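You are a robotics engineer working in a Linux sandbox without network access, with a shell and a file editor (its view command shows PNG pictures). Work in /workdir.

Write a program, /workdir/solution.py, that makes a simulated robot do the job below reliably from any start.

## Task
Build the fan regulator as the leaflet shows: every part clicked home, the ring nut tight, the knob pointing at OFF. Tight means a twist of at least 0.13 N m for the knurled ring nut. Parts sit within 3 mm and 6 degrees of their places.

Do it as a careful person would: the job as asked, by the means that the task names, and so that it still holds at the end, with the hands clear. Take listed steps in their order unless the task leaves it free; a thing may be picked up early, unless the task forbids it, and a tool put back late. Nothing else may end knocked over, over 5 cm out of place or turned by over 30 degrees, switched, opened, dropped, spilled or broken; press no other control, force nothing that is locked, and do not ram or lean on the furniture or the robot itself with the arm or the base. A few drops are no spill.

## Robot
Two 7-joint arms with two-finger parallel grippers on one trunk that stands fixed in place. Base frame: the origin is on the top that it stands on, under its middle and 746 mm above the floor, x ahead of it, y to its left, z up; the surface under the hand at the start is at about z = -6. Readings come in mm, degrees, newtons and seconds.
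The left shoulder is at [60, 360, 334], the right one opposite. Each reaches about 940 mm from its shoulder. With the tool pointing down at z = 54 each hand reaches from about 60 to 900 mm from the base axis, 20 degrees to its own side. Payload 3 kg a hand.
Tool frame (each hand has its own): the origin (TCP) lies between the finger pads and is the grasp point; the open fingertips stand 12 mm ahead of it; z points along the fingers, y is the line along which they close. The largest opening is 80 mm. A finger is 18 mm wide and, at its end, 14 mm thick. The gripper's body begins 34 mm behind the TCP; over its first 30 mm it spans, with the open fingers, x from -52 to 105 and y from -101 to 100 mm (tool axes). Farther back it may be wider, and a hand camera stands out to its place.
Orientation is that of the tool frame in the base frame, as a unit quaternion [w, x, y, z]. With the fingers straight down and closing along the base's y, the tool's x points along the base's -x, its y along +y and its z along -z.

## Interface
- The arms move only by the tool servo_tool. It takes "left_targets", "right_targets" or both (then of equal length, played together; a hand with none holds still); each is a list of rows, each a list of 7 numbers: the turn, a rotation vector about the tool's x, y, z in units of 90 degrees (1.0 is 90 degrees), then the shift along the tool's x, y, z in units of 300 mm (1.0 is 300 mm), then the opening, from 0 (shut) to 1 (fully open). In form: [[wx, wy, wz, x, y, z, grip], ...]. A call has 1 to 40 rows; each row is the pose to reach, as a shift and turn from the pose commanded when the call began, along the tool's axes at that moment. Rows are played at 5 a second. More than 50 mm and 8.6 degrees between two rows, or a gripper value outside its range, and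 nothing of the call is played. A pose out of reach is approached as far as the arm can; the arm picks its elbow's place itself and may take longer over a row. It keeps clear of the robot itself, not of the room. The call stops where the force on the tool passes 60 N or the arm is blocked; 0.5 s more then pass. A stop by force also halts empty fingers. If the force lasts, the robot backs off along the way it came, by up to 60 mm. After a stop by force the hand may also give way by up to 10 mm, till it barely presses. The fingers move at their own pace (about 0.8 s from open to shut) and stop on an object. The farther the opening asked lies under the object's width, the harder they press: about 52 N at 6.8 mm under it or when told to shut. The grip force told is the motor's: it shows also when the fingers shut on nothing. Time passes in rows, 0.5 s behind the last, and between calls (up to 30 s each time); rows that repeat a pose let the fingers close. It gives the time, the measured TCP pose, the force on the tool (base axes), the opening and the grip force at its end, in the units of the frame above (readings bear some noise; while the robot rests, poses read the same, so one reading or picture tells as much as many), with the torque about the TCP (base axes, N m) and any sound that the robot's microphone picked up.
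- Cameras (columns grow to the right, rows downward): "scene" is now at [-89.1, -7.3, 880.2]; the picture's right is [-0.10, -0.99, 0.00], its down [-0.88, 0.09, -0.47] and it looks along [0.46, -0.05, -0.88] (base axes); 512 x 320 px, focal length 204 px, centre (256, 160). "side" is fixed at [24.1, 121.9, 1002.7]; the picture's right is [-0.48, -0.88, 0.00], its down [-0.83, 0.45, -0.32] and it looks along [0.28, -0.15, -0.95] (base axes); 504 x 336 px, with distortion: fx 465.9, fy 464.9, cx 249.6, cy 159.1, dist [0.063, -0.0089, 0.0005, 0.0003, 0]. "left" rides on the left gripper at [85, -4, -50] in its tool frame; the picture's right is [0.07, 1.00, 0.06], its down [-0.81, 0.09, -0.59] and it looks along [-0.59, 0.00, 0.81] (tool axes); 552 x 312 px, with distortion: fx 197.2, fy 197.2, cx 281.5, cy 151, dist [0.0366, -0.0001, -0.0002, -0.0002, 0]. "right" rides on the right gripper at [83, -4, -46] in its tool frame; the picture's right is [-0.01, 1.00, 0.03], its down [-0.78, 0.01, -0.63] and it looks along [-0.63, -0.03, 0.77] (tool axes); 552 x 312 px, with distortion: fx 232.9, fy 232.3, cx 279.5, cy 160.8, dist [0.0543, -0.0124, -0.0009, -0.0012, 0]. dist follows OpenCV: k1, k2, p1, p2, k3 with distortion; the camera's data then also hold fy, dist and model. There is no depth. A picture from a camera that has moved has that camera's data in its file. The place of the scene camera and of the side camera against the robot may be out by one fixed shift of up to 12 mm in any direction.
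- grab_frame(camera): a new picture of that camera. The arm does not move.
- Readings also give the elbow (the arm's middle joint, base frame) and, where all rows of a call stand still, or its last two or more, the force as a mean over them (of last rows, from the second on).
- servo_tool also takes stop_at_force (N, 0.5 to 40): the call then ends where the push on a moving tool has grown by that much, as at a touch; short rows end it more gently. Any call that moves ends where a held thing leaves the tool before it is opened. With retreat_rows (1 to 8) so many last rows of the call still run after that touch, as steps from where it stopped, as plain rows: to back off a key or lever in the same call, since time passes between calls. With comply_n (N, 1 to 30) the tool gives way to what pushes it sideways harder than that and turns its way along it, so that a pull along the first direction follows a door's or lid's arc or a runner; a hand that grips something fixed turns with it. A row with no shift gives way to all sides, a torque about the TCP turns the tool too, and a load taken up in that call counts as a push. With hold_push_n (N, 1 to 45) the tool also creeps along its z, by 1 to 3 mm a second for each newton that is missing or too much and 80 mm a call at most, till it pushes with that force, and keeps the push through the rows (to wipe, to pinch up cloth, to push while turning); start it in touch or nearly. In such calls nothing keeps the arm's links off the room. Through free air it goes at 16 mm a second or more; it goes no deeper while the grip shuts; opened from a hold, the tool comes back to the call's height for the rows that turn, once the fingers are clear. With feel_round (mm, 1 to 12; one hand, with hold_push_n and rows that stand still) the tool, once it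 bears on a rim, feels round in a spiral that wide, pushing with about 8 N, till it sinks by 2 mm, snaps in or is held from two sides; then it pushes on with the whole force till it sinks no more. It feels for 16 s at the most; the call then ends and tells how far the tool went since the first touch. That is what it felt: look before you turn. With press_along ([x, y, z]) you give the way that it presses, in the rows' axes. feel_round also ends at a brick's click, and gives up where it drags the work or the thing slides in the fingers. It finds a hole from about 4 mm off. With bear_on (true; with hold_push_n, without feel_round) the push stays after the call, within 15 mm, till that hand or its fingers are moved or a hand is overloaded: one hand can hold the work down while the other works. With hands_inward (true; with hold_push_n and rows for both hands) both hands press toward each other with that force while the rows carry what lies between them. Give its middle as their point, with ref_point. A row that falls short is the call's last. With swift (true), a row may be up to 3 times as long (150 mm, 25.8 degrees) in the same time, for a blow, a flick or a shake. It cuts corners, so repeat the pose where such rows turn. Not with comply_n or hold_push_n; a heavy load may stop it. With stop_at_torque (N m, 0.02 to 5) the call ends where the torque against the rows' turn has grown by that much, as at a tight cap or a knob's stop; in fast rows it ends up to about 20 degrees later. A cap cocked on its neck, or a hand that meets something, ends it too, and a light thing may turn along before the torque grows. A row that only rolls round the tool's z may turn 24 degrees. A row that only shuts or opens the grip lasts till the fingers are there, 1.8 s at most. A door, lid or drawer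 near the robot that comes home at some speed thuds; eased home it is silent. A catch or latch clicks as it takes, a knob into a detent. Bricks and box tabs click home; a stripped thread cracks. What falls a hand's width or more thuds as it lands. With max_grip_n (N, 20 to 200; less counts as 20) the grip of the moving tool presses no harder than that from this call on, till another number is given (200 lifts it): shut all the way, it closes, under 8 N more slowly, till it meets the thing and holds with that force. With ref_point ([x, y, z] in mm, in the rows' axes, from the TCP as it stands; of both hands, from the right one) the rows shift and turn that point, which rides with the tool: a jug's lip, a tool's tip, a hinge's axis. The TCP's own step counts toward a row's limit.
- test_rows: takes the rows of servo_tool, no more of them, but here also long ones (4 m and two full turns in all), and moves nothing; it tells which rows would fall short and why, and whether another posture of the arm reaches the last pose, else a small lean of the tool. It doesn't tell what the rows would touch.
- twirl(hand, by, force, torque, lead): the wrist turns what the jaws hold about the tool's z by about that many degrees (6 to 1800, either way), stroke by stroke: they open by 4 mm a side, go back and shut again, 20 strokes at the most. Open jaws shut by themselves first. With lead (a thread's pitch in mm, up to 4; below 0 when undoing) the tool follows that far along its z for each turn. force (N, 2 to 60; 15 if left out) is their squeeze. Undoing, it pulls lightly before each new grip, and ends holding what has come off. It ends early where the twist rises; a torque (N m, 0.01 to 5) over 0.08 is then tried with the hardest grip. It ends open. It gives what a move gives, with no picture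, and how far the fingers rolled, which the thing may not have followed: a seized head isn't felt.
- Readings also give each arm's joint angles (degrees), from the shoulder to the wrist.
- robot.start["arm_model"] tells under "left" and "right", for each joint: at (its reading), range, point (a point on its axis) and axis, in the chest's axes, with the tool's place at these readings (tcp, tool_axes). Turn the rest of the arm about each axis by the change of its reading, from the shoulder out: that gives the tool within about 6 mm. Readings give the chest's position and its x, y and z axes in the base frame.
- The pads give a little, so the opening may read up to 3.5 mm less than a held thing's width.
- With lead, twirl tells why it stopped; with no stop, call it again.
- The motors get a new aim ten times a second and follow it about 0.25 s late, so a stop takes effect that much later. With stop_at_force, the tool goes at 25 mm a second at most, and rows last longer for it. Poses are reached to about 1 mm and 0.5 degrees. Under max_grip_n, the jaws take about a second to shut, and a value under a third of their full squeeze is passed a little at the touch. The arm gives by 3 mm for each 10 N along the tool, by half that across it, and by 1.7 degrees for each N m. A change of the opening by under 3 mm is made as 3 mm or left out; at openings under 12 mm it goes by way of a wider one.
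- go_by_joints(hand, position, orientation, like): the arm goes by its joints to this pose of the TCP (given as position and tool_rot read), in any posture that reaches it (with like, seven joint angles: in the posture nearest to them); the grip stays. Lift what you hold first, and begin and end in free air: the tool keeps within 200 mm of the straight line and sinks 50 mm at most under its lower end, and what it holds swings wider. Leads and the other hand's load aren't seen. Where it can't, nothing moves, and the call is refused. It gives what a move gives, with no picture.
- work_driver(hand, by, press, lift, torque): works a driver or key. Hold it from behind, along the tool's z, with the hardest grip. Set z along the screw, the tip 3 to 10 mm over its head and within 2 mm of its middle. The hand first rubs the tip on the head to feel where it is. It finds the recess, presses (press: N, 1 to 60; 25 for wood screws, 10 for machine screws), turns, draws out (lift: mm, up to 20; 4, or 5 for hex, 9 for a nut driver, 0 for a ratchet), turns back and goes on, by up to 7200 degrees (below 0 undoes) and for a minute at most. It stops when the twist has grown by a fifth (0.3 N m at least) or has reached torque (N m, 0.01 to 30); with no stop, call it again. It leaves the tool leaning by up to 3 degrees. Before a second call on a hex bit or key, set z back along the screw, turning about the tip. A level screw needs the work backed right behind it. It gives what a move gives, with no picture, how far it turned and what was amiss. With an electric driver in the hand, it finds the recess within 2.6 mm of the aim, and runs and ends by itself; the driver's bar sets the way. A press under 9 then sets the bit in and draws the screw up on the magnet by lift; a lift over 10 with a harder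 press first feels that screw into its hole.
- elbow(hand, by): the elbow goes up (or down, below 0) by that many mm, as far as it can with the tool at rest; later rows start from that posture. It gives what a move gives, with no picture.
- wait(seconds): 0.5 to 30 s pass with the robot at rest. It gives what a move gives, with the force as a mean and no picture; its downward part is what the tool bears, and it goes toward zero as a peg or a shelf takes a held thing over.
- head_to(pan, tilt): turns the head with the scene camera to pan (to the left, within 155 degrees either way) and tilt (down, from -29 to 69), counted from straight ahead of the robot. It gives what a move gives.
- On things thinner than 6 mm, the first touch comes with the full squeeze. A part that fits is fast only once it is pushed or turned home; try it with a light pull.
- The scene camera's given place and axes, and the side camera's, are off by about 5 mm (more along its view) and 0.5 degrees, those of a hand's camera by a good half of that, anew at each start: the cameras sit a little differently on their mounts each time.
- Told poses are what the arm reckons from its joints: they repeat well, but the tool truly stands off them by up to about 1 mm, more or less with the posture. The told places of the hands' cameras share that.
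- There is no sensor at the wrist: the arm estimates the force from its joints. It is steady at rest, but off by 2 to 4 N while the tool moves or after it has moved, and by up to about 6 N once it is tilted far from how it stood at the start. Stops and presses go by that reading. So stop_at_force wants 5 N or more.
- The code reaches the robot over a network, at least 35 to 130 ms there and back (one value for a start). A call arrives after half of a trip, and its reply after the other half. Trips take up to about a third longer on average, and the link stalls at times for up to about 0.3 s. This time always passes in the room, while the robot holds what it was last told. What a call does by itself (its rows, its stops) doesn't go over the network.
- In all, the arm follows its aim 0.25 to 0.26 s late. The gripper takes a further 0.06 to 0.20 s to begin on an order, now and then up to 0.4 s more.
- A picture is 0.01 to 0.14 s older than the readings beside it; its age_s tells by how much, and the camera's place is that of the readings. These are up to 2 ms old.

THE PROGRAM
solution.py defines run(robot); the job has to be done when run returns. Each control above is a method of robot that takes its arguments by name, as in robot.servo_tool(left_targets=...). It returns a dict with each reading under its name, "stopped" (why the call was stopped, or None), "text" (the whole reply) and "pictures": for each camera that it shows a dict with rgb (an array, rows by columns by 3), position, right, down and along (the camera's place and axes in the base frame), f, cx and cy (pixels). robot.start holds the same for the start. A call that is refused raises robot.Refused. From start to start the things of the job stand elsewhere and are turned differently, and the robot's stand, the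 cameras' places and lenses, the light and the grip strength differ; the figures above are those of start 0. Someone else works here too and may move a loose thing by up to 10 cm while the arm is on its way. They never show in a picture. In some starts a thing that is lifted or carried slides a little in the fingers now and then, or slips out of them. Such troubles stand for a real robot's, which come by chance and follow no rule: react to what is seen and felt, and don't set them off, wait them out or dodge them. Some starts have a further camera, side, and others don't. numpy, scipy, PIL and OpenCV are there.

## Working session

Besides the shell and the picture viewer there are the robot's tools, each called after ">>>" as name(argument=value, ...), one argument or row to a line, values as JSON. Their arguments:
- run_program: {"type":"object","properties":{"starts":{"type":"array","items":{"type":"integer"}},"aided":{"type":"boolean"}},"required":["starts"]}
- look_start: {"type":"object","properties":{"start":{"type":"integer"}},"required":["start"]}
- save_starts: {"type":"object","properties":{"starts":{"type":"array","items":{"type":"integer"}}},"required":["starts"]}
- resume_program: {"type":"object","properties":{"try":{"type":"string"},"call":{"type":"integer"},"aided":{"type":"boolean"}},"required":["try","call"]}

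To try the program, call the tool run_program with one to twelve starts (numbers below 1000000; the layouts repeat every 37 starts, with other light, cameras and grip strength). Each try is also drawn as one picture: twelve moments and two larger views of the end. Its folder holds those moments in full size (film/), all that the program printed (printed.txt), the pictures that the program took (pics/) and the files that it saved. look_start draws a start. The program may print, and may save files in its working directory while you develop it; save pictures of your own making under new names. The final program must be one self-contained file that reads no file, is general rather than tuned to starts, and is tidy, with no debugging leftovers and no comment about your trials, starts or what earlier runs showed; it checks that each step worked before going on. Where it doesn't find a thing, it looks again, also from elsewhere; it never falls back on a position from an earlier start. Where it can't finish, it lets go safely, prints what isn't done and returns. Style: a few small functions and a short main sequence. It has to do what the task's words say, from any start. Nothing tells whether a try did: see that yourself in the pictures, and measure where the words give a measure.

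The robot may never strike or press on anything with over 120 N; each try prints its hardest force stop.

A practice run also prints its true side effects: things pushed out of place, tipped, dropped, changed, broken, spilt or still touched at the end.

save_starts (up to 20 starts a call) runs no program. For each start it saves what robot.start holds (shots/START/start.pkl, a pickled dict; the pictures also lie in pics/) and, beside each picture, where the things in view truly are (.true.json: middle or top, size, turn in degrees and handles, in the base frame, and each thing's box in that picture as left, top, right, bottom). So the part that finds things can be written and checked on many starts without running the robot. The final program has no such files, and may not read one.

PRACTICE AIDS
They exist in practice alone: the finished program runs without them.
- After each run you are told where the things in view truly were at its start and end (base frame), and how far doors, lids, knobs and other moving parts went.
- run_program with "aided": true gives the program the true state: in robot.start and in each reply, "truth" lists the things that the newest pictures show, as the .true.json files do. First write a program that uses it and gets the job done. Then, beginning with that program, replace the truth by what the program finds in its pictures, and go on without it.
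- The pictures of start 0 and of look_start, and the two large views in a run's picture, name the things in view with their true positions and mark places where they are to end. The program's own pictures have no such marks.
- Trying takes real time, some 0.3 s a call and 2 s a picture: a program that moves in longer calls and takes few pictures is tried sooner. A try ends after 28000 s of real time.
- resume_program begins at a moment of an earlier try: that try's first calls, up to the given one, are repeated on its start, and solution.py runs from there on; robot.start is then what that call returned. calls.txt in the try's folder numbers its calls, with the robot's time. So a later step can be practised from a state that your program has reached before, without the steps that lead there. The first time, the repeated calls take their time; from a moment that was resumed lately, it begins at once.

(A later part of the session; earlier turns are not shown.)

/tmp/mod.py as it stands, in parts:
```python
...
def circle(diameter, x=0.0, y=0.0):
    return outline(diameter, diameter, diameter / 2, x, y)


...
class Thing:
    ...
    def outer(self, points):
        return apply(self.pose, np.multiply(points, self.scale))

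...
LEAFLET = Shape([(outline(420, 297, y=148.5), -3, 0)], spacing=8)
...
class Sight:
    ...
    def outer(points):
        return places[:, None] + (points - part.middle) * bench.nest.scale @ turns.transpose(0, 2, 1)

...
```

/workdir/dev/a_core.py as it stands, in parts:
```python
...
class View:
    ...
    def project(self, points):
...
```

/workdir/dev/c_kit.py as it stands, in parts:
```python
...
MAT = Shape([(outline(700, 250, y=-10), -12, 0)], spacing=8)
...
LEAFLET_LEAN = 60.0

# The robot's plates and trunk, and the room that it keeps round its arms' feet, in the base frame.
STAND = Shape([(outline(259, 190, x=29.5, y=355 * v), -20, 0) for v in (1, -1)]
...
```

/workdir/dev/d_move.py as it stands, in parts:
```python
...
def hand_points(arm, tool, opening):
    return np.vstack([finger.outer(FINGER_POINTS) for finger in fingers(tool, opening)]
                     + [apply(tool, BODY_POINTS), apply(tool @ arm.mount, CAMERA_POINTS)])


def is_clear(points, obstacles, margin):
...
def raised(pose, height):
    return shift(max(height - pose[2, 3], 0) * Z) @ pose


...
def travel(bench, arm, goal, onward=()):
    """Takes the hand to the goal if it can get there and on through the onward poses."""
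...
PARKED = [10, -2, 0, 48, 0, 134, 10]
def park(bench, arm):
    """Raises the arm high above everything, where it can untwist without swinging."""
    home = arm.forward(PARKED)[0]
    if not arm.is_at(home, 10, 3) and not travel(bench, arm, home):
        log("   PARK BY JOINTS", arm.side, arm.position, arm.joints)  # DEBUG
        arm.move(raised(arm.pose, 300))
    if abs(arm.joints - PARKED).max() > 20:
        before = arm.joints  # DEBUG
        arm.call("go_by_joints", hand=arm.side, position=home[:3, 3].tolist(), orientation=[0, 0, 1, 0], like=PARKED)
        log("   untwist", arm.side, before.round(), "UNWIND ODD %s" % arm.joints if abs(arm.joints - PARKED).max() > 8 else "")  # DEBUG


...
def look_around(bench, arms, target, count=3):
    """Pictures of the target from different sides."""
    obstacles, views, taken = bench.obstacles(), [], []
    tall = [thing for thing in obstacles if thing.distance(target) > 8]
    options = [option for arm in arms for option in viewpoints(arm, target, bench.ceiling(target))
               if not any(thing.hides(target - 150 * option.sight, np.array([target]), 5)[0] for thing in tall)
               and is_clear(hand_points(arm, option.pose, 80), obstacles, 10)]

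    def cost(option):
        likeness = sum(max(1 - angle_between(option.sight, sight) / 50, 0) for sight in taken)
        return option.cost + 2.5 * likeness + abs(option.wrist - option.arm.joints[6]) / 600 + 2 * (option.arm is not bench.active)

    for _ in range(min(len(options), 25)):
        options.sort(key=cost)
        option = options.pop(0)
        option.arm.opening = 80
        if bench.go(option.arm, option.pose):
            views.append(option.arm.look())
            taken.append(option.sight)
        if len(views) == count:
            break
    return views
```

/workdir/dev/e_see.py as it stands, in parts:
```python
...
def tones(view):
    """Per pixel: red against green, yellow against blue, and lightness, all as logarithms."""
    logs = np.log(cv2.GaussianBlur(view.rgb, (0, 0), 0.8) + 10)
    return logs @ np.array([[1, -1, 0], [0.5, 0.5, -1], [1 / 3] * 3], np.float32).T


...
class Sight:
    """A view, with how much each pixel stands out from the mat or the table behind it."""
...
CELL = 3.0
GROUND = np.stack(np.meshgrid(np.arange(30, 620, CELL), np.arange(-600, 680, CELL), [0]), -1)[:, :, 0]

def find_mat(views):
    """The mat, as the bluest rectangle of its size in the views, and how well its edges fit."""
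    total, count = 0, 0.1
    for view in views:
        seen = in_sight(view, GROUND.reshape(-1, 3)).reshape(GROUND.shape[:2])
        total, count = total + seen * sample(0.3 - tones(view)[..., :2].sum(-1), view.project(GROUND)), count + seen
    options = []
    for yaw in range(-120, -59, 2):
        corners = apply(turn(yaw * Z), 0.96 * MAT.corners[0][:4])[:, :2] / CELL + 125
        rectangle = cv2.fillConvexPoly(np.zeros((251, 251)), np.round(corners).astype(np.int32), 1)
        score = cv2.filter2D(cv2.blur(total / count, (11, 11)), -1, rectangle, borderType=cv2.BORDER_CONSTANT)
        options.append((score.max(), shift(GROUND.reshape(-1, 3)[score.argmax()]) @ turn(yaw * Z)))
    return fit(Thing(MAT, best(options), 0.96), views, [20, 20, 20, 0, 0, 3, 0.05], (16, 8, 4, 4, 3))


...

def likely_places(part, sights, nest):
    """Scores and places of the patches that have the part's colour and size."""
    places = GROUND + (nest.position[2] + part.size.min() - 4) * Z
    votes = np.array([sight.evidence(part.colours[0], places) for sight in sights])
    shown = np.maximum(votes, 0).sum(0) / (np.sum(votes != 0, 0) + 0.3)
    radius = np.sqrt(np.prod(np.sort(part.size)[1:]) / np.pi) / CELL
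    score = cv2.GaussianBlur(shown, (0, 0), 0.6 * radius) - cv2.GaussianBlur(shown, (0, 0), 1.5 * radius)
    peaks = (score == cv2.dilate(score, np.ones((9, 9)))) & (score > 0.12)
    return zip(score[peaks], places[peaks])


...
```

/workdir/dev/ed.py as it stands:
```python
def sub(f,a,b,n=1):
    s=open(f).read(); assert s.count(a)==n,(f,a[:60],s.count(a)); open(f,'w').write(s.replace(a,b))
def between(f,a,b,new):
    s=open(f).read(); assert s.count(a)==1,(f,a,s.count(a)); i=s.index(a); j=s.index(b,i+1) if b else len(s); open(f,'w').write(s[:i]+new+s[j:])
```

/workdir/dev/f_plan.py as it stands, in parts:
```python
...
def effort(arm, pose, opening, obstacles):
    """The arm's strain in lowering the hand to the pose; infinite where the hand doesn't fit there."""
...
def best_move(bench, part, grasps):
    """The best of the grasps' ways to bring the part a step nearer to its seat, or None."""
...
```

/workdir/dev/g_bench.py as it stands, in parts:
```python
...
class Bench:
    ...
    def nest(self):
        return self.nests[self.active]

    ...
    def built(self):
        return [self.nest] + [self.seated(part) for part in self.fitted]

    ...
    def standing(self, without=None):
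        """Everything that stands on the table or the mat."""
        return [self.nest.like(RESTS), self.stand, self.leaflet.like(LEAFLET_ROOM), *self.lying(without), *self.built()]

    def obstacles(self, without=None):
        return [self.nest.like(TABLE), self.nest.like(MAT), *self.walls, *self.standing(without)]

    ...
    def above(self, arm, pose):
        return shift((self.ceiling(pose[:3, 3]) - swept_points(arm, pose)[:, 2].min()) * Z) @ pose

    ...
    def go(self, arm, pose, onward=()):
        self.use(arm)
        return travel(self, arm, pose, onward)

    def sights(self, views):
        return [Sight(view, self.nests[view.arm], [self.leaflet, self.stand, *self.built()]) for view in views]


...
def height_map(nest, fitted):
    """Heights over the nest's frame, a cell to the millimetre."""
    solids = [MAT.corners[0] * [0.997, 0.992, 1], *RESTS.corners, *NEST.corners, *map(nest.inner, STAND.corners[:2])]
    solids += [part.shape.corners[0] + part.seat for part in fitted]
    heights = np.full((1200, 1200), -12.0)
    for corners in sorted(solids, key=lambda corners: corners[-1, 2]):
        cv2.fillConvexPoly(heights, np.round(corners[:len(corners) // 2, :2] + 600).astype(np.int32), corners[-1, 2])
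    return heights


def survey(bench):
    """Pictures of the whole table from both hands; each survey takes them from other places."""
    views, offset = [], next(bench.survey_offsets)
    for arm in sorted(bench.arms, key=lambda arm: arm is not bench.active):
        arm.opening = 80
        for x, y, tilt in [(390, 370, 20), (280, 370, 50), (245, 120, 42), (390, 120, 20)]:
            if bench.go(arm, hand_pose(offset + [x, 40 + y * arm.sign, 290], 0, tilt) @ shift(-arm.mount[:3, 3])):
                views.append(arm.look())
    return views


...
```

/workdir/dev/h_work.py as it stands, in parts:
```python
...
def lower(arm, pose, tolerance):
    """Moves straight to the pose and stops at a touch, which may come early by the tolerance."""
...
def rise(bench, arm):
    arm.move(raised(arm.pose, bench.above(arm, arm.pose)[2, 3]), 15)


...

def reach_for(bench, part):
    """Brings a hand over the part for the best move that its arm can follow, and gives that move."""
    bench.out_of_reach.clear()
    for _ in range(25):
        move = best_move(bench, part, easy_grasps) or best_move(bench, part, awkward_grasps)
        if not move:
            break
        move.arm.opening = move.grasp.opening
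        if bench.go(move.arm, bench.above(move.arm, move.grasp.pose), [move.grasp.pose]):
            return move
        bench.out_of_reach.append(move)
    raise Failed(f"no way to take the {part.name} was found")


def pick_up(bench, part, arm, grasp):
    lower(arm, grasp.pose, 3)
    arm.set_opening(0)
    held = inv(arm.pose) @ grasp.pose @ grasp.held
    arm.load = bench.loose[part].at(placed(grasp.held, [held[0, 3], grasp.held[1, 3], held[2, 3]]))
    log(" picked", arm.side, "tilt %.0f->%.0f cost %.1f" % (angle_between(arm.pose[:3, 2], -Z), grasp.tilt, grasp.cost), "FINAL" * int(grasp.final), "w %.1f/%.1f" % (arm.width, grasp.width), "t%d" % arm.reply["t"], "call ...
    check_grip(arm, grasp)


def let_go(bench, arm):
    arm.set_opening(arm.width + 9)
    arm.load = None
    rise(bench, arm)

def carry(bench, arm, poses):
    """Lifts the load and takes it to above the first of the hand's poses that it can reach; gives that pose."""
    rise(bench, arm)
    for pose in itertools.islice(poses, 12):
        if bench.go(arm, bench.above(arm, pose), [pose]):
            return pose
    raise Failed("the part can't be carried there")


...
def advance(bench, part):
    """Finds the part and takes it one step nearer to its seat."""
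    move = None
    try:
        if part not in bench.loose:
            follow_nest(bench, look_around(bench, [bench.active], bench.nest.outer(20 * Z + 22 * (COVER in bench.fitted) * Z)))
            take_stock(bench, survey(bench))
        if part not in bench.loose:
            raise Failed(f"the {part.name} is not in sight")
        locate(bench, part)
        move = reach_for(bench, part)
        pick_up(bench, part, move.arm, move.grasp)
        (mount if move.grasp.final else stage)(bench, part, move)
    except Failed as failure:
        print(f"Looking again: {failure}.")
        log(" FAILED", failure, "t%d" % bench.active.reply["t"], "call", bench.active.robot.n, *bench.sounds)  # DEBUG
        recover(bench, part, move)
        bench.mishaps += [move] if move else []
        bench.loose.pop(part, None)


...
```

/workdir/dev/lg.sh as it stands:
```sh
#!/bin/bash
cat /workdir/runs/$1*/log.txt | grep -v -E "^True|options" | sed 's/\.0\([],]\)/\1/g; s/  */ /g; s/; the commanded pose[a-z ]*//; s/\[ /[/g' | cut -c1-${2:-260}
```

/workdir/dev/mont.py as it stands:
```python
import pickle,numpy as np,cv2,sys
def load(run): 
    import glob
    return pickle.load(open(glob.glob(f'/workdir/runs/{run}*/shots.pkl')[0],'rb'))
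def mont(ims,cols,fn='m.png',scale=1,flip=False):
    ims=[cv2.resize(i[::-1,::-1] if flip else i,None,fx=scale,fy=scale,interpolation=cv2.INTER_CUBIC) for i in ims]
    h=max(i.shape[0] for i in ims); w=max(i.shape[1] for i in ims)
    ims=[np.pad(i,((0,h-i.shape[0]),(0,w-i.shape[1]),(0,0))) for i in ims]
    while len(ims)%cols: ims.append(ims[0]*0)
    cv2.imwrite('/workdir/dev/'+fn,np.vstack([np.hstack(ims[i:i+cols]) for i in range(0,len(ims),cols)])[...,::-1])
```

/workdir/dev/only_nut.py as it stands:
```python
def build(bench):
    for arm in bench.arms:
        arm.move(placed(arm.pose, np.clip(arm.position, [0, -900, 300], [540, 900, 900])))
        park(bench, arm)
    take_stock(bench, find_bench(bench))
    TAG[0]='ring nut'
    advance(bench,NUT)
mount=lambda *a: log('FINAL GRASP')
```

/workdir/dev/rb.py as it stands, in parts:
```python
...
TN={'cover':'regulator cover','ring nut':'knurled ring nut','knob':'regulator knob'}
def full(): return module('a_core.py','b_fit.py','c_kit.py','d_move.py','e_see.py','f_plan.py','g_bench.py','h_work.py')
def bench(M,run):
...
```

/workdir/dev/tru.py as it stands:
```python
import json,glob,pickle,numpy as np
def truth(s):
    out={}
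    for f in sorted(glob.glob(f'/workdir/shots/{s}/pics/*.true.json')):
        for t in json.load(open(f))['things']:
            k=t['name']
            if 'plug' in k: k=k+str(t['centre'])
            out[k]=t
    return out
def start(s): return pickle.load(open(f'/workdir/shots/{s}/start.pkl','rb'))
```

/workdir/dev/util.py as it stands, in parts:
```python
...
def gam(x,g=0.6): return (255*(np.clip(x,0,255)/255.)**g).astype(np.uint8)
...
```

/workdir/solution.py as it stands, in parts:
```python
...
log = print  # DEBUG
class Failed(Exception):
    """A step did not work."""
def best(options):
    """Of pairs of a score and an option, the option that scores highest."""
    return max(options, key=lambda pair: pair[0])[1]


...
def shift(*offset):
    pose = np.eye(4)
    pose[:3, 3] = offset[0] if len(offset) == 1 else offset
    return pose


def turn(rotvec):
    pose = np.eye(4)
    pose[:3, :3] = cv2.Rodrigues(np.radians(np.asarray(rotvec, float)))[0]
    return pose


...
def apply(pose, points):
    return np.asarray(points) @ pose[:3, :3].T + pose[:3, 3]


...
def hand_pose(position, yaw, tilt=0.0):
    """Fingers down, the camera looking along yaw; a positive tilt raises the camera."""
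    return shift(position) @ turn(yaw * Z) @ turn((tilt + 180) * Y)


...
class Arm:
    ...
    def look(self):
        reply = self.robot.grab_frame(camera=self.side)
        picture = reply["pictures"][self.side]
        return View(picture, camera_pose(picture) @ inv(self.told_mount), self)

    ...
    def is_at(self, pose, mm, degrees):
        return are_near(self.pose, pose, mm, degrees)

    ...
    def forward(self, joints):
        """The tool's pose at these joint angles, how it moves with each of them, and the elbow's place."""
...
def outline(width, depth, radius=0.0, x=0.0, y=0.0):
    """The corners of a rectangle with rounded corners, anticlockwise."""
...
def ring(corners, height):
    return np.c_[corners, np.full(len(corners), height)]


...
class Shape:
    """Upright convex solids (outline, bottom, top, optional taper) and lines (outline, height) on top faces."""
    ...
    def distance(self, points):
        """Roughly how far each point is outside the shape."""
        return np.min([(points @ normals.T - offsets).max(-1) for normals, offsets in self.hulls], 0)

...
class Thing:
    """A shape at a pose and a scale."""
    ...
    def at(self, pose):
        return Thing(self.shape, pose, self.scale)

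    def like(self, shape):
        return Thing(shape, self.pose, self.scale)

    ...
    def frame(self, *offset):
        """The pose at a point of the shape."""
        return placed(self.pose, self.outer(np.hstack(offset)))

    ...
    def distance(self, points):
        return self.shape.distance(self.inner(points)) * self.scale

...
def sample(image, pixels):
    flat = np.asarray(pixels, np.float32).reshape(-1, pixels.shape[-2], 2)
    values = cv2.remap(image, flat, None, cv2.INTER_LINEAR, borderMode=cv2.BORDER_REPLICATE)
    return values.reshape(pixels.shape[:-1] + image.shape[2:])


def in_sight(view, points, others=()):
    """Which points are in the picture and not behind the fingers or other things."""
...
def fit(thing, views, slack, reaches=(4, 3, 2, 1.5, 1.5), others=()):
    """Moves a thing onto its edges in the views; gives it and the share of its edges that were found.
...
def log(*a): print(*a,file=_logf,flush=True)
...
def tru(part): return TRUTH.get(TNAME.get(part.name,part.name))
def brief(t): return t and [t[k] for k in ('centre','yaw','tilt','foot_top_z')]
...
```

```bash
cd /workdir/dev; for s in 4 8 16 18; do echo == $s; ./lg.sh 026_start$s 150 | grep -v -E "stock (cover|circuit|dial|rotary|terminal|small|medium)" | uniq | head -40; done; python - <<'E'
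from util import *
ims=[]
for r in ('026_start8','026_start16'):
    S=load(r); ims+=[gam(s['pic']['rgb'],0.75) for s in S if s['tag']=='ring nut'][:3]
S=load('026_start8'); ims+=[gam(s['pic']['rgb'],0.75) for s in S[:3]]
mont(ims,3,flip=True,scale=1)
E
```

```text
== 4
mat q0.44 [332.36 39.27 3.7 ] leaflet q0.61 [569.09 -41.33 164.26] [[567, -41, 126], -98, 0, [-6, 259]]
calibrated left 10 q0.68 [333.12 39.92 4.75] 0.934 [-0.14 -0.07 -2.99] [[333, 40, 14], -101, 0, [5, 24]]
calibrated right 10 q0.53 [334.09 39.83 5.81] 0.934 [-0.81 1.38 -0.52] [[333, 40, 14], -101, 0, [5, 24]]
 stock knob [0.67, 0.01, 0.08, 0.06] err [0.1 0.4 0.1] tilt 0/0 yaw -4
 stock large capacitor [0.7, 0.23, 0.03, 0.05] err [0.6 -0.8 -1.3] tilt 90/90
 stock ceramic resistor [0.77, 0.14, 0.16, 0.15] err [-0.5 0.5 -1.2] tilt 90/90
 stock ring nut [0.7, 0, 0.06] err [-0.1 -0.1 -0.9] tilt 0/0 yaw -82
 locate ['r20', 'r22'] q0.70 a0.99 err [0.7 0.2 0.4] tilt 0/0 yaw -175
 short right [179.75 -320.38 10.04] [15.47 20.53 0. 165.76 4.66 43.78 -0.69] 32 row 31: the arm would meet the robot's body; short by 5.0 mm and 0.0 d
 short right [179.75 -320.38 10.04] [15.47 20.53 0. 165.76 4.66 43.78 -0.69] 38 row 37: the arm would meet the robot's body; short by 5.0 mm and 0.0 d
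 picked left tilt 50->50 cost -1.7 w 18.6/22.0 t209 call 119
 short left [247.32 -98.67 20.77] [81.05 37.5 0. 119.05 -54.6 61.33 -25.03] 22 row 19: the arm would meet the other arm; short by 10.0 mm and 3.0 deg
 short left [247.32 -98.67 20.77] [81.05 37.5 0. 119.05 -54.6 61.33 -25.03] 25 row 22: the arm would meet the other arm; short by 58.0 mm and 0.0 deg
 short left [247.32 -98.67 20.77] [81.05 37.5 0. 119.05 -54.6 61.33 -25.03] 29 row 26: the arm would meet the other arm; short by 46.0 mm and 0.0 deg
 short left [246.38 -98.59 19.71] [81.15 37.63 0. 119.02 -54.57 61.3 -24.91] 22 row 19: the arm would meet the other arm; short by 10.0 mm and 3.0 deg
 short left [246.38 -98.59 19.71] [81.15 37.63 0. 119.02 -54.57 61.3 -24.91] 25 row 22: the arm would meet the other arm; short by 58.0 mm and 0.0 deg
 short left [246.38 -98.59 19.71] [81.15 37.63 0. 119.02 -54.57 61.3 -24.91] 29 row 26: the arm would meet the other arm; short by 46.0 mm and 0.0 deg
 put down [-1.04 -0.65 1.29] [-2.5 4.7 1.2] 18.6
real 207 cpu 39 pics 23
== 8
 untwist left [41. -2. -29. 48. -2. 134. 11.] UNWIND ODD [40.9 -2.3 -28.7 47.9 -1.5 134. 11.1]
mat q0.47 [327.6 22.74 1.09] leaflet q0.36 [578.58 -44.26 161.54] [[573, -46, 123], -106, 0, [-9, 256]]
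calibrated left 10 q0.66 [328.58 22.14 2.6 ] 0.955 [-5.21 -0.8 1.97] [[328, 22, 12], -102, 0, [2, 21]]
calibrated right 10 q0.62 [328.7 22.2 2.66] 0.955 [0.12 -0.42 -1.37] [[328, 22, 12], -102, 0, [2, 21]]
 stock knob [0.59, 0.07, 0.09, 0.08] err [0.5 0.8 0.5] tilt 0/0 yaw 1
 stock large capacitor [0.68, 0.15, 0.03, 0.04] err [0.4 0.2 -0.2] tilt 90/90
 stock ceramic resistor [0.73, 0.41] err [-0.1 0.7 -0.2] tilt 90/90
 stock ring nut [0.53, 0, 0.1, 0.09] err [0.2 0.9 1.3] tilt 0/0 yaw 170
 locate ['r20', 'r22'] q0.74 a0.77 err [-0.1 0.8 0.4] tilt 0/0 yaw -90
 FAILED no way to take the ring nut was found t154 call 92
real 153 cpu 32 pics 23
== 16
mat q0.59 [343.95 65.58 6.26] leaflet q0.51 [600.41 56.69 166.73] [[595, 57, 129], -101, 0, [-3, 262]]
calibrated left 10 q0.66 [340.4 62.59 8.47] 0.949 [-2.49 1.6 3.92] [[340, 62, 17], -99, 0, [8, 27]]
calibrated right 10 q0.64 [340.36 63.12 8.24] 0.946 [2.62 -0.01 -3.54] [[340, 62, 17], -99, 0, [8, 27]]
 stock knob [0.64, 0.01, 0.08, 0.01] err [0.3 0.1 0.5] tilt 0/0 yaw -2
 stock large capacitor [0.79, 0.06, 0.07] err [0.4 0.8 0.2] tilt 90/90
 stock ceramic resistor [0.61, 0.18, 0.04] err [1.2 0.9 -1.3] tilt 90/90
 stock ring nut [0.43, 0, 0.19, 0.09] err [1.1 0.9 -1.1] tilt 0/0 yaw -2
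 locate ['r20', 'r22'] q0.77 a0.56 err [1.1 0.8 -0.4] tilt 0/0 yaw -99
 short left [163.33 -265.29 11.05] [80.55 42.79 0. 109.1 33.31 23.45 -87.87] 20 row 19: the arm would meet the robot's body; short by 7.0 mm and 1.0 d
 short left [163.33 -265.29 11.05] [80.55 42.79 0. 109.1 33.31 23.45 -87.87] 20 row 19: the arm would meet the robot's body; short by 21.0 mm and 0.0 
 short left [163.33 -265.29 11.05] [80.55 42.79 0. 109.1 33.31 23.45 -87.87] 39 row 37: the arm would meet the robot's body; short by 21.0 mm and 0.0 
 short left [163.33 -265.29 11.05] [80.55 42.79 0. 109.1 33.31 23.45 -87.87] 22 row 21: the arm would meet the robot's body; short by 21.0 mm and 0.0 
 FAILED no way to take the ring nut was found t101 call 107
real 171 cpu 37 pics 23
== 18
 untwist right [-19. -2. 27. 48. 1. 134. 9.] UNWIND ODD [-18.9 -2.4 26.9 48.2 1.4 133.9 9. ]
 untwist right [-14. -2. 22. 48. 1. 134. 9.] UNWIND ODD [-13.9 -2.2 22.3 48. 1.1 134. 9.2]
mat q0.47 [380.23 121.02 10.79] leaflet q0.40 [637.68 168.39 171.26] [[618, 58, 130], -100, 0, [-3, 262]]
calibrated left 10 q0.57 [380.69 122.33 9.11] 0.957 [0.94 2.11 -0.27] [[380, 122, 18], -102, 0, [8, 28]]
calibrated right 10 q0.63 [380.49 121.94 8.64] 0.957 [-2.67 -1.44 0.35] [[380, 122, 18], -102, 0, [8, 28]]
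 stock knob [0.58, 0.2, 0.08, 0.07] err [0.5 -0. -0.6] tilt 0/0 yaw 2
 stock large capacitor [0.81, 0.13, 0.07, 0.01] err [-0.6 0.1 0.8] tilt 90/90
 stock ceramic resistor [0.85, 0.54, 0.6, 0.02] err [-0.1 0.4 -0.9] tilt 90/90
 stock ring nut [0.85, 0.01, 0.15, 0.07] err [-0.3 0.2 0.1] tilt 0/0 yaw -136
 untwist right [39. -2. -28. 48. -1. 134. 11.] UNWIND ODD [39.4 -2.4 -27.3 48.2 -1.7 134.1 11.1]
 locate ['l20', 'l22'] q0.67 a0.98 err [0.5 0.1 -0.1] tilt 0/0 yaw -58
 picked left tilt 0->0 cost -7.5 FINAL w 20.8/22.6 t209 call 109
FINAL GRASP
real 175 cpu 27 pics 23
```

View /workdir/dev/m.png

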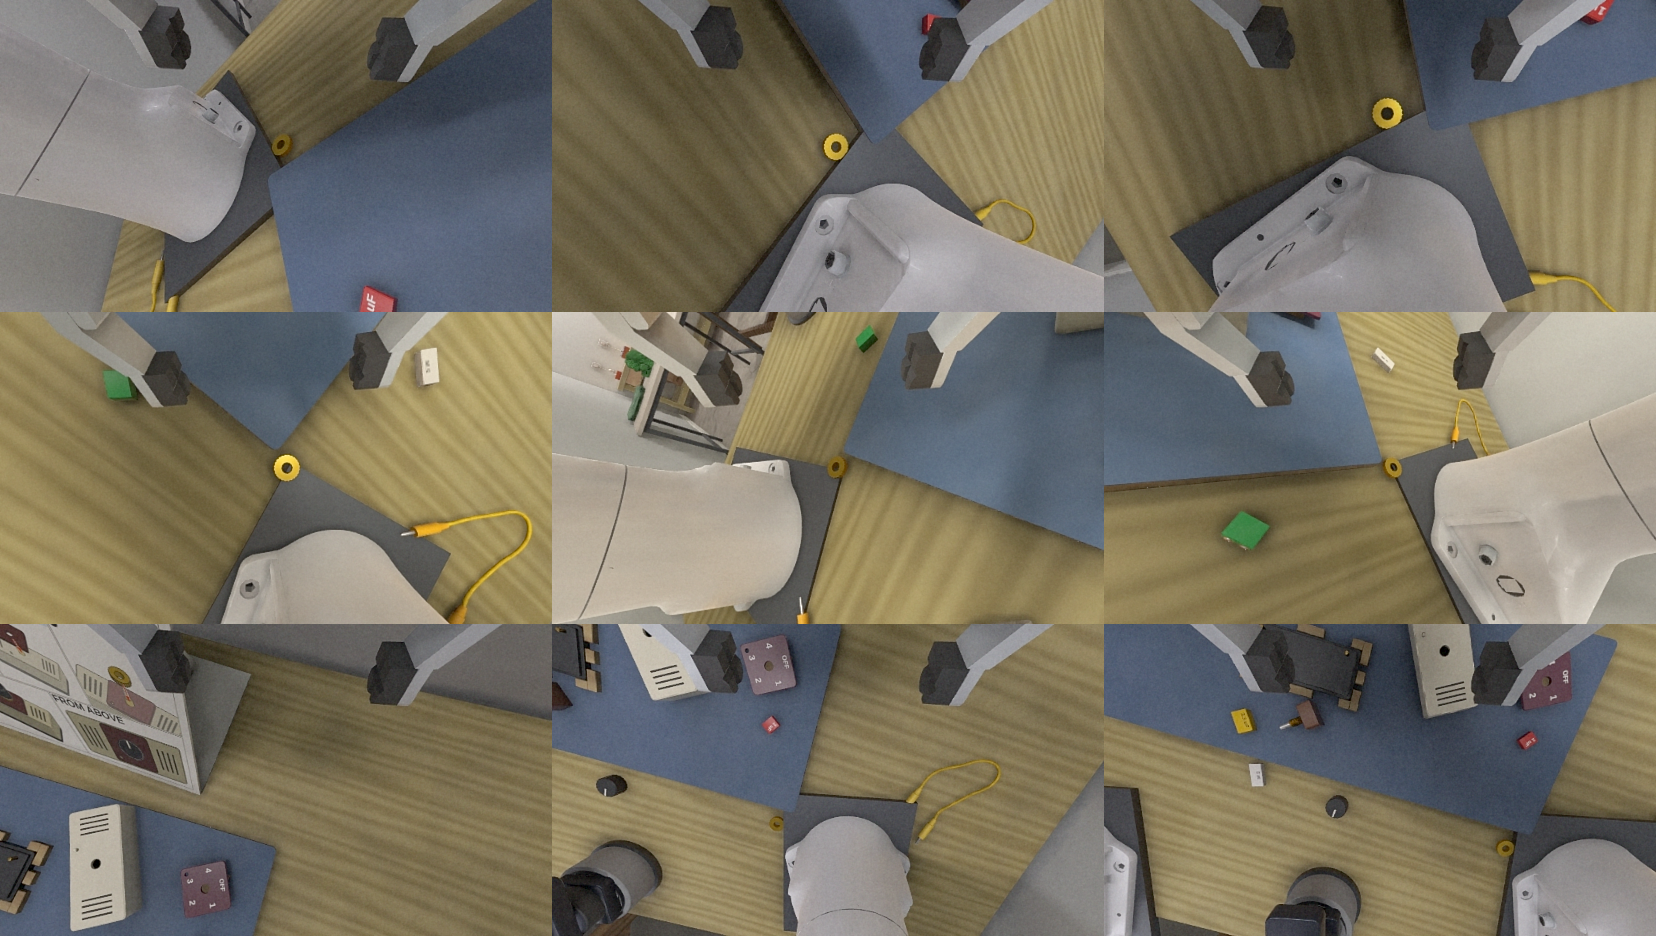

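```bash
cd /workdir/dev; export OMP_NUM_THREADS=1; grep -h go_by ../runs/026_start{8,18}/spy.txt | cut -c1-20,170-420;  grep -h go_by ../runs/024_start18/spy.txt | sed 's/.*like/like/' | cut -c1-260 | head -12; python - <<'E'
import tru as TR, numpy as np
for a,b in ((0,37),(1,38),(2,39)):
    A,B=TR.truth(a),TR.truth(b)
    print([(k[-6:],(np.array(B[k]['centre'])-A[k]['centre']).astype(int).tolist()) for k in A if k in B])
print([int(TR.truth(n)['regulator base']['foot_top_z'][0]-11.5) for n in range(40)])
from rb import *
M=full(); ims=[]
for run in ['026_start18','026_start8']:
    V,vs,B=bench(M,run); print(B.leaflet.outer([0,193,0]))
    for v in vs:
        im=gam(v.rgb,.75).copy()
        for p in v.project(B.leaflet.outer(M.LEAFLET.edges[:,:3])): cv2.circle(im,(int(p[0]),int(p[1])),1,(255,0,255))
        ims.append(im)
mont(ims,4,flip=True,scale=.72)
E
```

```text
7 t12 go_by_joints l93.9, 771.9] [-0.5, -0.8, 0.4] [0.12, -0.1, 0.02] 79.9 0.0 [41, -2, -29, 48, -2, 134, 11]  
4 t6 go_by_joints r 294.4, 771.7] [-1.2, 0.1, 0.2] [-0.04, -0.13, -0.1] 79.9 0.0 [-19, -2, 27, 48, 1, 134, 9]  
26 t33 go_by_joints  -294.8, 772.1] [-0.9, -1.2, 0.3] [0.1, -0.05, -0.05] 79.9 0.0 [-14, -2, 22, 48, 1, 134, 9]  
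89 t170 go_by_joints, -294.5, 771.4] [-0.6, 0.1, 0.4] [0.06, -0.01, 0.06] 79.9 0.0 [39, -2, -27, 48, -2, 134, 11]  
[(' plate', [0, 0, 0]), (' board', [0, 0, 0]), ('switch', [0, 0, 0]), ('acitor', [0, 0, 0]), ('acitor', [0, -1, 0]), ('acitor', [-11, 13, 3]), ('sistor', [0, 0, 0]), (' block', [0, -1, 0]), (' cover', [0, 0, 0]), ('ng nut', [0, 0, 0]), ('r knob', [0, 0, 0]), ('eaflet', [0, 0, 0]), ('k lead', [0, 0, 0]), ('r base', [0, 0, 0])]
[(' plate', [0, 0, 0]), (' board', [0, 0, 0]), ('switch', [16, 10, 0]), ('acitor', [0, 0, 0]), ('acitor', [0, 0, 0]), ('acitor', [0, 0, 0]), ('sistor', [0, 0, 0]), (' block', [0, 0, 0]), (' cover', [0, 0, 0]), ('ng nut', [0, 0, 0]), ('r knob', [0, 0, 0]), ('eaflet', [0, 0, 0]), ('r base', [0, 0, 0]), (' board', [0, 0, 0])]
[(' plate', [0, 0, 0]), (' board', [0, 0, 0]), ('switch', [0, 0, 0]), ('acitor', [0, 1, 0]), ('acitor', [0, 0, 0]), ('acitor', [0, 0, 0]), ('sistor', [0, 1, 0]), (' block', [0, 0, 0]), (' cover', [0, 0, 0]), ('ng nut', [0, 0, 0]), ('r knob', [0, 0, 0]), ('eaflet', [0, 0, 0]), ('r base', [0, 1, 0]), (' board', [0, 0, 0])]
[-6, -2, -4, -4, -6, -5, -5, -4, -9, -5, -5, -1, -8, -2, -6, -6, -3, -6, -3, -7, -2, -3, -1, -4, -7, -1, -2, -3, -1, -5, -4, -5, -3, -5, 0, -7, -7, -6, -2, -4]
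[636.62 169.23 169.56]
[579.13 -45.32 163.06]grep: ../runs/024_start18/spy.txt: No such file or directory
```

View /workdir/dev/m.png

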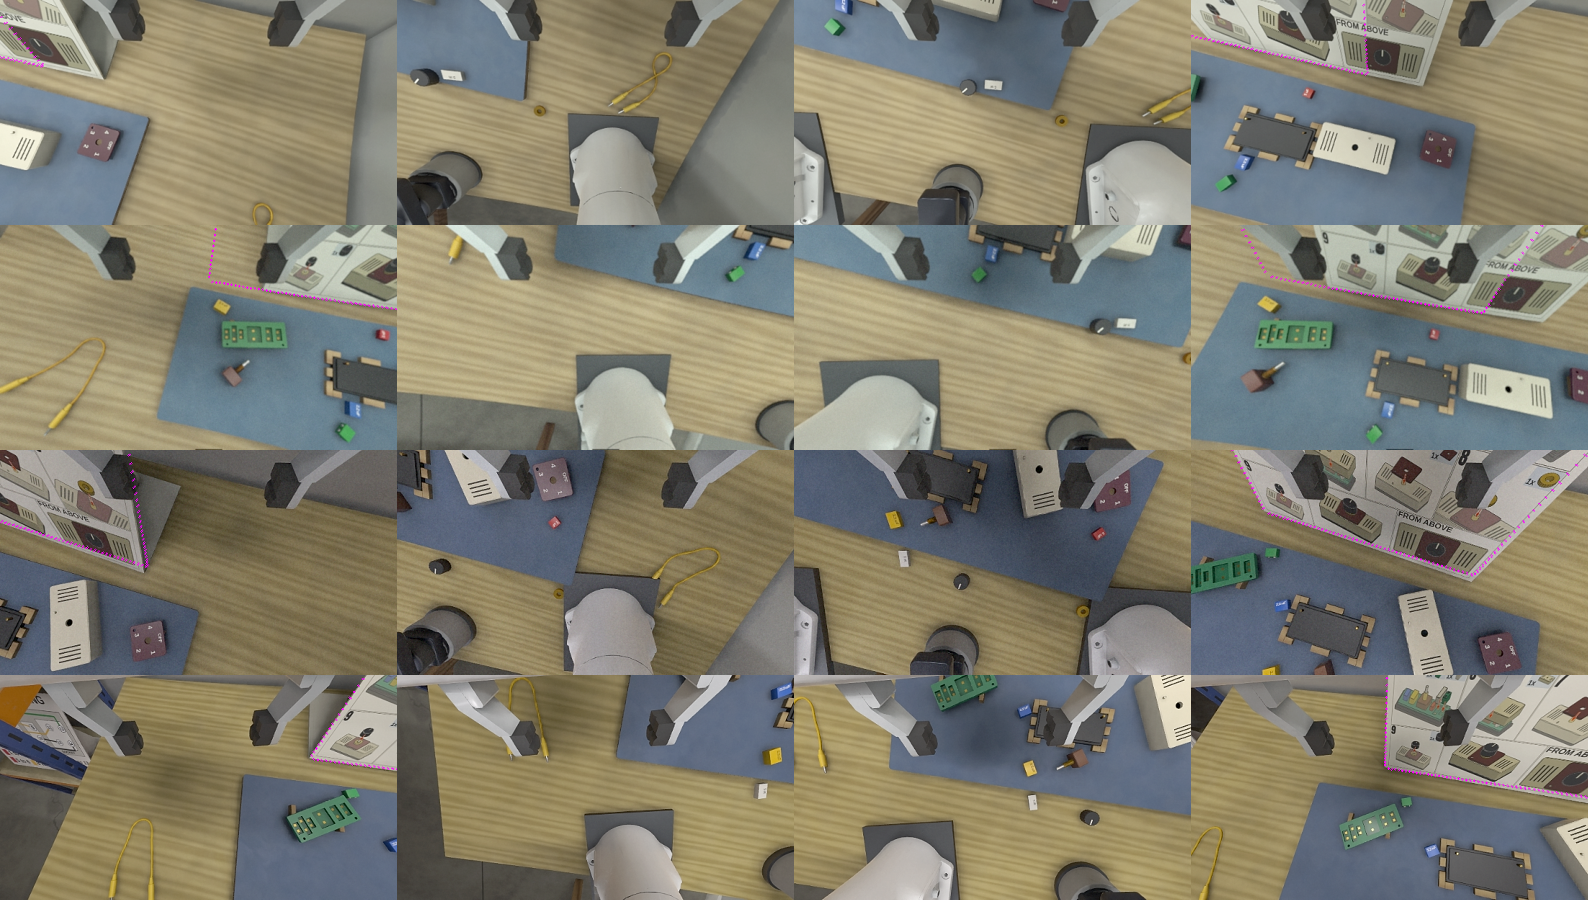

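```bash
cd /workdir/dev; export OMP_NUM_THREADS=1; cat > e3.py <<'E'
from ed import *
between('e_see.py','def find_mat','def likely_places','''def coolness(views, points):
    """How much bluer than wood the points look in the views; zero where they aren't seen."""
    total, count = 0, 0.1
    for view in views:
        seen = in_sight(view, points.reshape(-1, 3)).reshape(points.shape[:-1])
        total, count = total + seen * sample(0.3 - tones(view)[..., :2].sum(-1), view.project(points)), count + seen
    return total / count


def find_mat(views):
    """The mat, as the bluest rectangle of its size in the views, and how well its edges fit."""
    ground, options = cv2.blur(coolness(views, GROUND), (11, 11)), []
    for yaw in range(-120, -59, 2):
        corners = apply(turn(yaw * Z), 0.96 * MAT.corners[0][:4])[:, :2] / CELL + 125
        rectangle = cv2.fillConvexPoly(np.zeros((251, 251)), np.round(corners).astype(np.int32), 1)
        score = cv2.filter2D(ground, -1, rectangle, borderType=cv2.BORDER_CONSTANT)
        options.append((score.max(), shift(GROUND.reshape(-1, 3)[score.argmax()]) @ turn(yaw * Z)))
    return fit(Thing(MAT, best(options), 0.96), views, [20, 20, 20, 0, 0, 3, 0.05], (16, 8, 4, 4, 3))


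def find_leaflet(views, nest):
    """The leaflet, as the sheet that leans behind the mat, and how well its edges fit."""
    guesses = [Thing(LEAFLET, nest.frame(x, 162, -7) @ turn(LEAFLET_LEAN * X)) for x in range(-160, 161, 4)]
    feet = np.array([guess.outer(np.mgrid[-210:211:4, 8:40:4, :1].T.reshape(-1, 3)) for guess in guesses])
    return fit(guesses[coolness(views, feet).sum(1).argmax()], views, [10, 10, 0, 0, 0, 4], (12, 6, 3, 2))


''')
between('c_kit.py',"# The robot's plates",None,'''# The robot's trunk and the room that it keeps round its arms' feet, in the base frame; and their flat plates.
STAND = Shape([(circle(120), -20, 20), (circle(80), 0, 900)]
              + [(circle(178, 60, 360 * v), 0, 450) for v in (1, -1)]
              + [(circle(198, 60, 360 * v), 40, 85) for v in (1, -1)], spacing=500)
PLATES = Shape([(outline(259, 190, x=29.5, y=355 * v), -20, 0) for v in (1, -1)], spacing=500)
''')
sub('g_bench.py',', *map(nest.inner, STAND.corners[:2])]',']')
sub('g_bench.py','''        return [Sight(view, self.nests[view.arm], [self.leaflet, self.stand, *self.built()]) for view in views]''','''        clutter = [self.leaflet, self.stand, self.stand.like(PLATES), *self.built()]
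        return [Sight(view, self.nests[view.arm], clutter) for view in views]''')
sub('g_bench.py','(280, 370, 50), (245, 120, 42)','(285, 370, 42), (245, 120, 35)')
sub('g_bench.py','''            return views
''','''            log("leaflet", bench.leaflet.outer([0, 193, 0]))  # DEBUG
            return views
''')
open('f_plan.py','a').write('''

def drags(bench, part):
    """Ways to drag the part into the open: room to spare, arm, pose with the shut fingertips on the part, shift."""
    def room(points):
        return min(other.distance(points).min() for other in bench.standing(part))

    thing, others = bench.loose[part], bench.obstacles(without=part)
    rim = thing.outer(part.shape.edges[::3, :3]) + 2 * Z
    ways = [way for way in ring(circle(90), 0) if is_clear(np.vstack([rim + k * way / 4 for k in (1, 2, 3, 4)]), others, 0)]
    ways.sort(key=lambda way: -room(rim + way) - 0.02 * way @ np.mean(ways, 0))
    top = np.r_[thing.outer(part.middle)[:2], thing.outer(part.shape.corners[0])[:, 2].max()]
    for way, arm, yaw, tilt in itertools.product(ways[:1], bench.arms, range(0, 360, 15), (20, 35, 50)):
        pose = hand_pose(top + apply(turn(yaw * Z), part.size[0] / 4 * X), yaw, tilt) @ shift(9, 0, -12)
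        strain = max(effort(arm, there, 0, others) for there in (pose, shift(way) @ pose))
        if strain < np.inf:
            yield min(room(hand_points(arm, pose, 0)), 30) - 10 * strain, arm, pose, way
''')
between('h_work.py','def reach_for','def pick_up','''def reach_for(bench, part):
    """Brings a hand over the part for the best move that its arm can follow; gives that move, or None."""
    bench.out_of_reach.clear()
    for _ in range(15):
        move = best_move(bench, part, easy_grasps) or best_move(bench, part, awkward_grasps)
        if not move or bench.go_above(move.arm, move.grasp.pose, move.grasp.opening):
            return move
        bench.out_of_reach.append(move)
    return None


def drag(bench, part):
    """Draws a part that the jaws can't get round into the open."""
    for _, arm, pose, way in sorted(drags(bench, part), key=lambda option: -option[0])[:15]:
        if bench.go_above(arm, pose, 0):
            lower(arm, shift(5 * Z) @ pose, 6)
            arm.move(shift(-5 * Z) @ pose, 2.5, stop_at_force=6)
            log(" DRAG", arm.side, way, arm.position - pose[:3, 3], arm.force, arm.look().index)  # DEBUG
            arm.move(shift(-1.5 * Z) @ arm.pose)
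            arm.move(shift(way) @ arm.pose, 5, stop_at_force=20)
            log("  dragged", arm.position - pose[:3, 3], arm.force, arm.look().index, brief(tru(part)))  # DEBUG
            bench.loose[part] = bench.loose[part].at(shift(way) @ bench.loose[part].pose)
            return rise(bench, arm)
    raise Failed(f"no way to take the {part.name} was found")


''')
sub('h_work.py','if bench.go(arm, bench.above(arm, pose), [pose]):','if bench.go_above(arm, pose, arm.opening):')
sub('g_bench.py','''    def sights(''','''    def go_above(self, arm, pose, opening):
        """Takes the hand to above the pose, if it can go down to it from there."""
        arm.opening = opening
        return self.go(arm, self.above(arm, pose), [pose])

    def sights(''')
sub('h_work.py','''        pick_up(bench, part, move.arm, move.grasp)
        (mount if move.grasp.final else stage)(bench, part, move)
''','''        if move:
            pick_up(bench, part, move.arm, move.grasp)
            (mount if move.grasp.final else stage)(bench, part, move)
        else:
            drag(bench, part)
''')
between('d_move.py','    home = arm.forward(PARKED)[0]','        before','''    home = arm.forward(PARKED)[0]
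    if not arm.is_at(home, 50, 3) and not travel(bench, arm, shift(-40 * Z) @ home):
        log("   PARK BY JOINTS", arm.side, arm.position, arm.joints)  # DEBUG
        arm.move(raised(arm.pose, 300))
    if abs(arm.joints - PARKED).max() > 20:
''')
E
python e3.py && ./mkd.sh; cat only_nut.py >> ../solution.py; sed -i 's/^    advance(bench,NUT)$/    advance(bench,NUT); advance(bench,NUT)/' ../solution.py; cat > l1.py <<'E'
from rb import *
M=full()
for d in sorted(glob.glob('/workdir/runs/02[36]*'))[int(sys.argv[1])::2]:
    run=d.split('/')[-1]; V,vs,B=bench(M,run); L,q=M.find_leaflet(vs,B.nest)
    print(run,'%.2f'%q,(L.outer([0,193,0])-vs[-1].T['fan regulator leaflet']['centre'])[:2].round())
E
(python l1.py 0 & python l1.py 1; wait) | paste -s
```

```text
unused __getattr__
unused os
023_start11 0.89 [-0. -0.]	023_start13 0.90 [-0. -0.]	023_start2 0.76 [1. 0.]	023_start4 0.79 [ 0. -0.]	023_start6 0.86 [-0.  1.]	023_start9 0.35 [13.  3.]	026_start18 0.35 [19.  0.]	026_start8 0.88 [ 0. -0.]	023_start10 0.82 [0. 0.]	023_start12 0.79 [-0. -0.]	023_start14 0.62 [ 0. -0.]	023_start3 0.87 [1. 0.]	023_start5 0.84 [-0.  1.]	023_start7 0.73 [1. 0.]	026_start16 0.87 [1. 1.]	026_start4 0.77 [ 0. -0.]
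```

>>> run_program(
  starts=[8,16],
  aided=true,
)

```text
start 8: the program ran to its end; ended at 162 s after 99 calls; force stops 0; side effects: none; picture: runs/027_start8/film.png
truly, at the start (base frame, mm): dial plate middle [316.0, -251.0, 16.0], turned -165.0 degrees; circuit board middle [409.0, 209.0, 17.0], turned 108.0 degrees; rotary switch middle [261.0, 28.0, 15.0], turned 114.0 degrees; large capacitor middle [256.0, 98.0, 8.0], turned 105.0 degrees; medium capacitor middle [361.0, 103.0, 7.0], turned -163.0 degrees; small capacitor middle [252.0, -249.0, 6.0], turned 41.0 degrees; ceramic resistor middle [188.0, 92.0, -5.0], turned -85.0 degrees; terminal block middle [451.0, 140.0, 7.0], turned 4.0 degrees; regulator cover middle [338.0, -134.0, 19.0], turned -165.0 degrees; knurled ring nut middle [107.0, -251.0, -6.0], turned -89.0 degrees; regulator knob middle [151.0, -17.0, -1.0], turned 71.0 degrees; fan regulator leaflet middle [573.0, -46.0, 123.0], turned -106.0 degrees; regulator base middle [328.0, 22.0, 12.0], turned -102.0 degrees; regulator kit board middle [319.0, 24.0, 2.0], turned -102.0 degrees
truly, at the end (base frame, mm): dial plate middle [316.0, -251.0, 16.0], turned -165.0 degrees; circuit board middle [409.0, 209.0, 17.0], turned 108.0 degrees; rotary switch middle [261.0, 28.0, 15.0], turned 114.0 degrees; large capacitor middle [256.0, 98.0, 8.0], turned 105.0 degrees; medium capacitor middle [361.0, 103.0, 7.0], turned -163.0 degrees; small capacitor middle [252.0, -249.0, 6.0], turned 41.0 degrees; ceramic resistor middle [188.0, 92.0, -5.0], turned -85.0 degrees; terminal block middle [451.0, 140.0, 7.0], turned 4.0 degrees; regulator cover middle [338.0, -134.0, 19.0], turned -165.0 degrees;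 knurled ring nut middle [107.0, -251.0, -6.0], turned -89.0 degrees; regulator knob middle [151.0, -17.0, -1.0], turned 71.0 degrees; yellow link plug middle [157.0, -441.0, -4.0], turned 62.0 degrees; yellow link plug middle [112.0, -471.0, -4.0], turned 66.0 degrees; yellow link lead middle [189.0, -506.0, -7.0]; regulator kit board middle [319.0, 24.0, 2.0], turned -102.0 degrees; regulator base middle [328.0, 22.0, 12.0], turned -102.0 degrees
  return _methods._mean(a, axis=axis, dtype=dtype,
  ret = ret.dtype.type(ret / rcount)
EXC

start 16: the program ran to its end; ended at 267 s after 147 calls; force stops 0; side effects: fr nut is still touched; picture: runs/027_start16/film.png
truly, at the start (base frame, mm): dial plate middle [342.0, -216.0, 21.0], turned 169.0 degrees; circuit board middle [414.0, 256.0, 22.0], turned -117.0 degrees; rotary switch middle [183.0, 87.0, 9.0], turned -56.0 degrees; large capacitor middle [272.0, 116.0, 14.0], turned -177.0 degrees; medium capacitor middle [397.0, 169.0, 13.0], turned -90.0 degrees; small capacitor middle [324.0, 172.0, 12.0], turned -135.0 degrees; ceramic resistor middle [295.0, -330.0, 1.0], turned -50.0 degrees; terminal block middle [144.0, -121.0, 1.0], turned -54.0 degrees; regulator cover middle [317.0, -106.0, 24.0], turned 86.0 degrees; knurled ring nut middle [151.0, -260.0, 0.0], turned 36.0 degrees; regulator knob middle [251.0, -52.0, 16.0], turned -80.0 degrees; fan regulator leaflet middle [595.0, 57.0, 129.0], turned -101.0 degrees; regulator base middle [340.0, 62.0, 17.0], turned -99.0 degrees; yellow link plug middle [165.0, -410.0, 2.0], turned 37.0 degrees
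truly, at the end (base frame, mm): dial plate middle [342.0, -216.0, 21.0], turned 169.0 degrees; circuit board middle [414.0, 256.0, 22.0], turned -117.0 degrees; rotary switch middle [183.0, 87.0, 9.0], turned -56.0 degrees; large capacitor middle [272.0, 116.0, 14.0], turned -177.0 degrees; medium capacitor middle [397.0, 169.0, 13.0], turned -90.0 degrees; small capacitor middle [324.0, 172.0, 12.0], turned -135.0 degrees; ceramic resistor middle [295.0, -330.0, 1.0], turned -50.0 degrees; terminal block middle [144.0, -121.0, 1.0], turned -54.0 degrees; regulator cover middle [317.0, -106.0, 24.0], turned 86.0 degrees; knurled ring nut middle [432.0, 294.0, 762.0], turned -135.0 degrees; regulator knob middle [251.0, -52.0, 16.0], turned -80.0 degrees
```

```bash
cd /workdir/dev; for s in 8 16; do echo == $s; ./lg.sh 027_start$s 170 | grep -v -E "stock (cover|circuit|dial|rotary|terminal|small|medium|knob|large)|calib" | uniq | head -40; done
```

```text
== 8
 untwist right [5. -12. 4. 69. 1. 123. 9.] 
 untwist left [48. -15. -27. 69. -8. 123. 17.] 
 untwist right [9. -12. 1. 69. 0. 123. 10.] 
mat q0.46 [327.71 22.82 1.49] leaflet q0.45 [573.21 -46.7 161.95] [[573, -46, 123], -106, 0, [-9, 256]]
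 untwist left [24. -13. -11. 69. -3. 123. 12.] UNWIND ODD [23.3 -2.6 -12.2 48.9 -0.7 133.4 10.7]
leaflet [573.37 -46.32 162.97]
 stock ceramic resistor [0.75, 0.18] err [-0.2 0.8 -0.1] tilt 90/90
 stock ring nut [0.55, 0, 0.12, 0.08] err [-0.2 0.8 0.6] tilt 0/0 yaw 93
 locate ['r20', 'r22'] q0.73 a0.78 err [-0.1 0.6 0.4] tilt 0/0 yaw 166
Traceback (most recent call last):
 File "solution.py", line 1685, in run
 try: run2(Spy(robot))
 ~~~~^^^^^^^^^^^^
 File "solution.py", line 1640, in run
 build(bench)
 ~~~~~^^^^^^^
 File "solution.py", line 1694, in build
 advance(bench,NUT); advance(bench,NUT)
 ~~~~~~~^^^^^^^^^^^
 File "solution.py", line 1612, in advance
 drag(bench, part)
 ~~~~^^^^^^^^^^^^^
 File "solution.py", line 1362, in drag
 for _, arm, pose, way in sorted(drags(bench, part), key=lambda option: -option[0])[:15]:
 ~~~~~~^^^^^^^^^^^^^^^^^^^^^^^^^^^^^^^^^^^^^^^^^^^^^^^^^^^
 File "solution.py", line 1154, in drags
 ways.sort(key=lambda way: -room(rim + way) - 0.02 * way @ np.mean(ways, 0))
 ~~~~~~~~~^^^^^^^^^^^^^^^^^^^^^^^^^^^^^^^^^^^^^^^^^^^^^^^^^^^^^^^^^^^^^^^^^^
 File "solution.py", line 1154, in <lambda>
 ways.sort(key=lambda way: -room(rim + way) - 0.02 * way @ np.mean(ways, 0))
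 ~~~~~~~~~~~^~~~~~~~~~~~~~~~~~
ValueError: matmul: Input operand 1 does not have enough dimensions (has 0, gufunc core with signature (n?,k),(k,m?)->(n?,m?) requires 1)

real 134 cpu 33 pics 23
== 16
 untwist right [2. -13. 6. 70. 2. 123. 9.] 
 untwist left [11. -12. -1. 69. -0. 123. 10.] 
 untwist right [4. -12. 4. 69. 1. 123. 9.] 
mat q0.58 [343.71 66.12 4.54] leaflet q0.50 [600.16 57.36 165. ] [[595, 57, 129], -101, 0, [-3, 262]]
 untwist left [7. -13. 2. 70. 1. 123. 10.] 
leaflet [596.12 57.44 168.84]
 stock ceramic resistor [0.68, 0.19, 0.15] err [0.9 0.8 -0.8] tilt 90/90
 stock ring nut [0.45, 0, 0.22, 0.08] err [1.1 0.7 -0.3] tilt 0/0 yaw 96
 locate ['r20', 'r22'] q0.75 a0.55 err [1. 0.7 -0.5] tilt 0/0 yaw 4
 untwist right [46. -14. -26. 69. -7. 124. 17.] 
 picked left tilt 15->-15 cost -1.5 w 19.4/22.4 t216 call 120
 locate ['l23', 'l25'] q0.91 a0.94 err [0.7 -0.2 0.9] tilt 0/0 yaw -0
 picked left tilt 0->0 cost -7.5 FINAL w 20.9/22.4 t256 call 143
FINAL GRASP
 untwist left [-13. -13. 17. 69. 4. 123. 6.] 
real 203 cpu 36 pics 26
```

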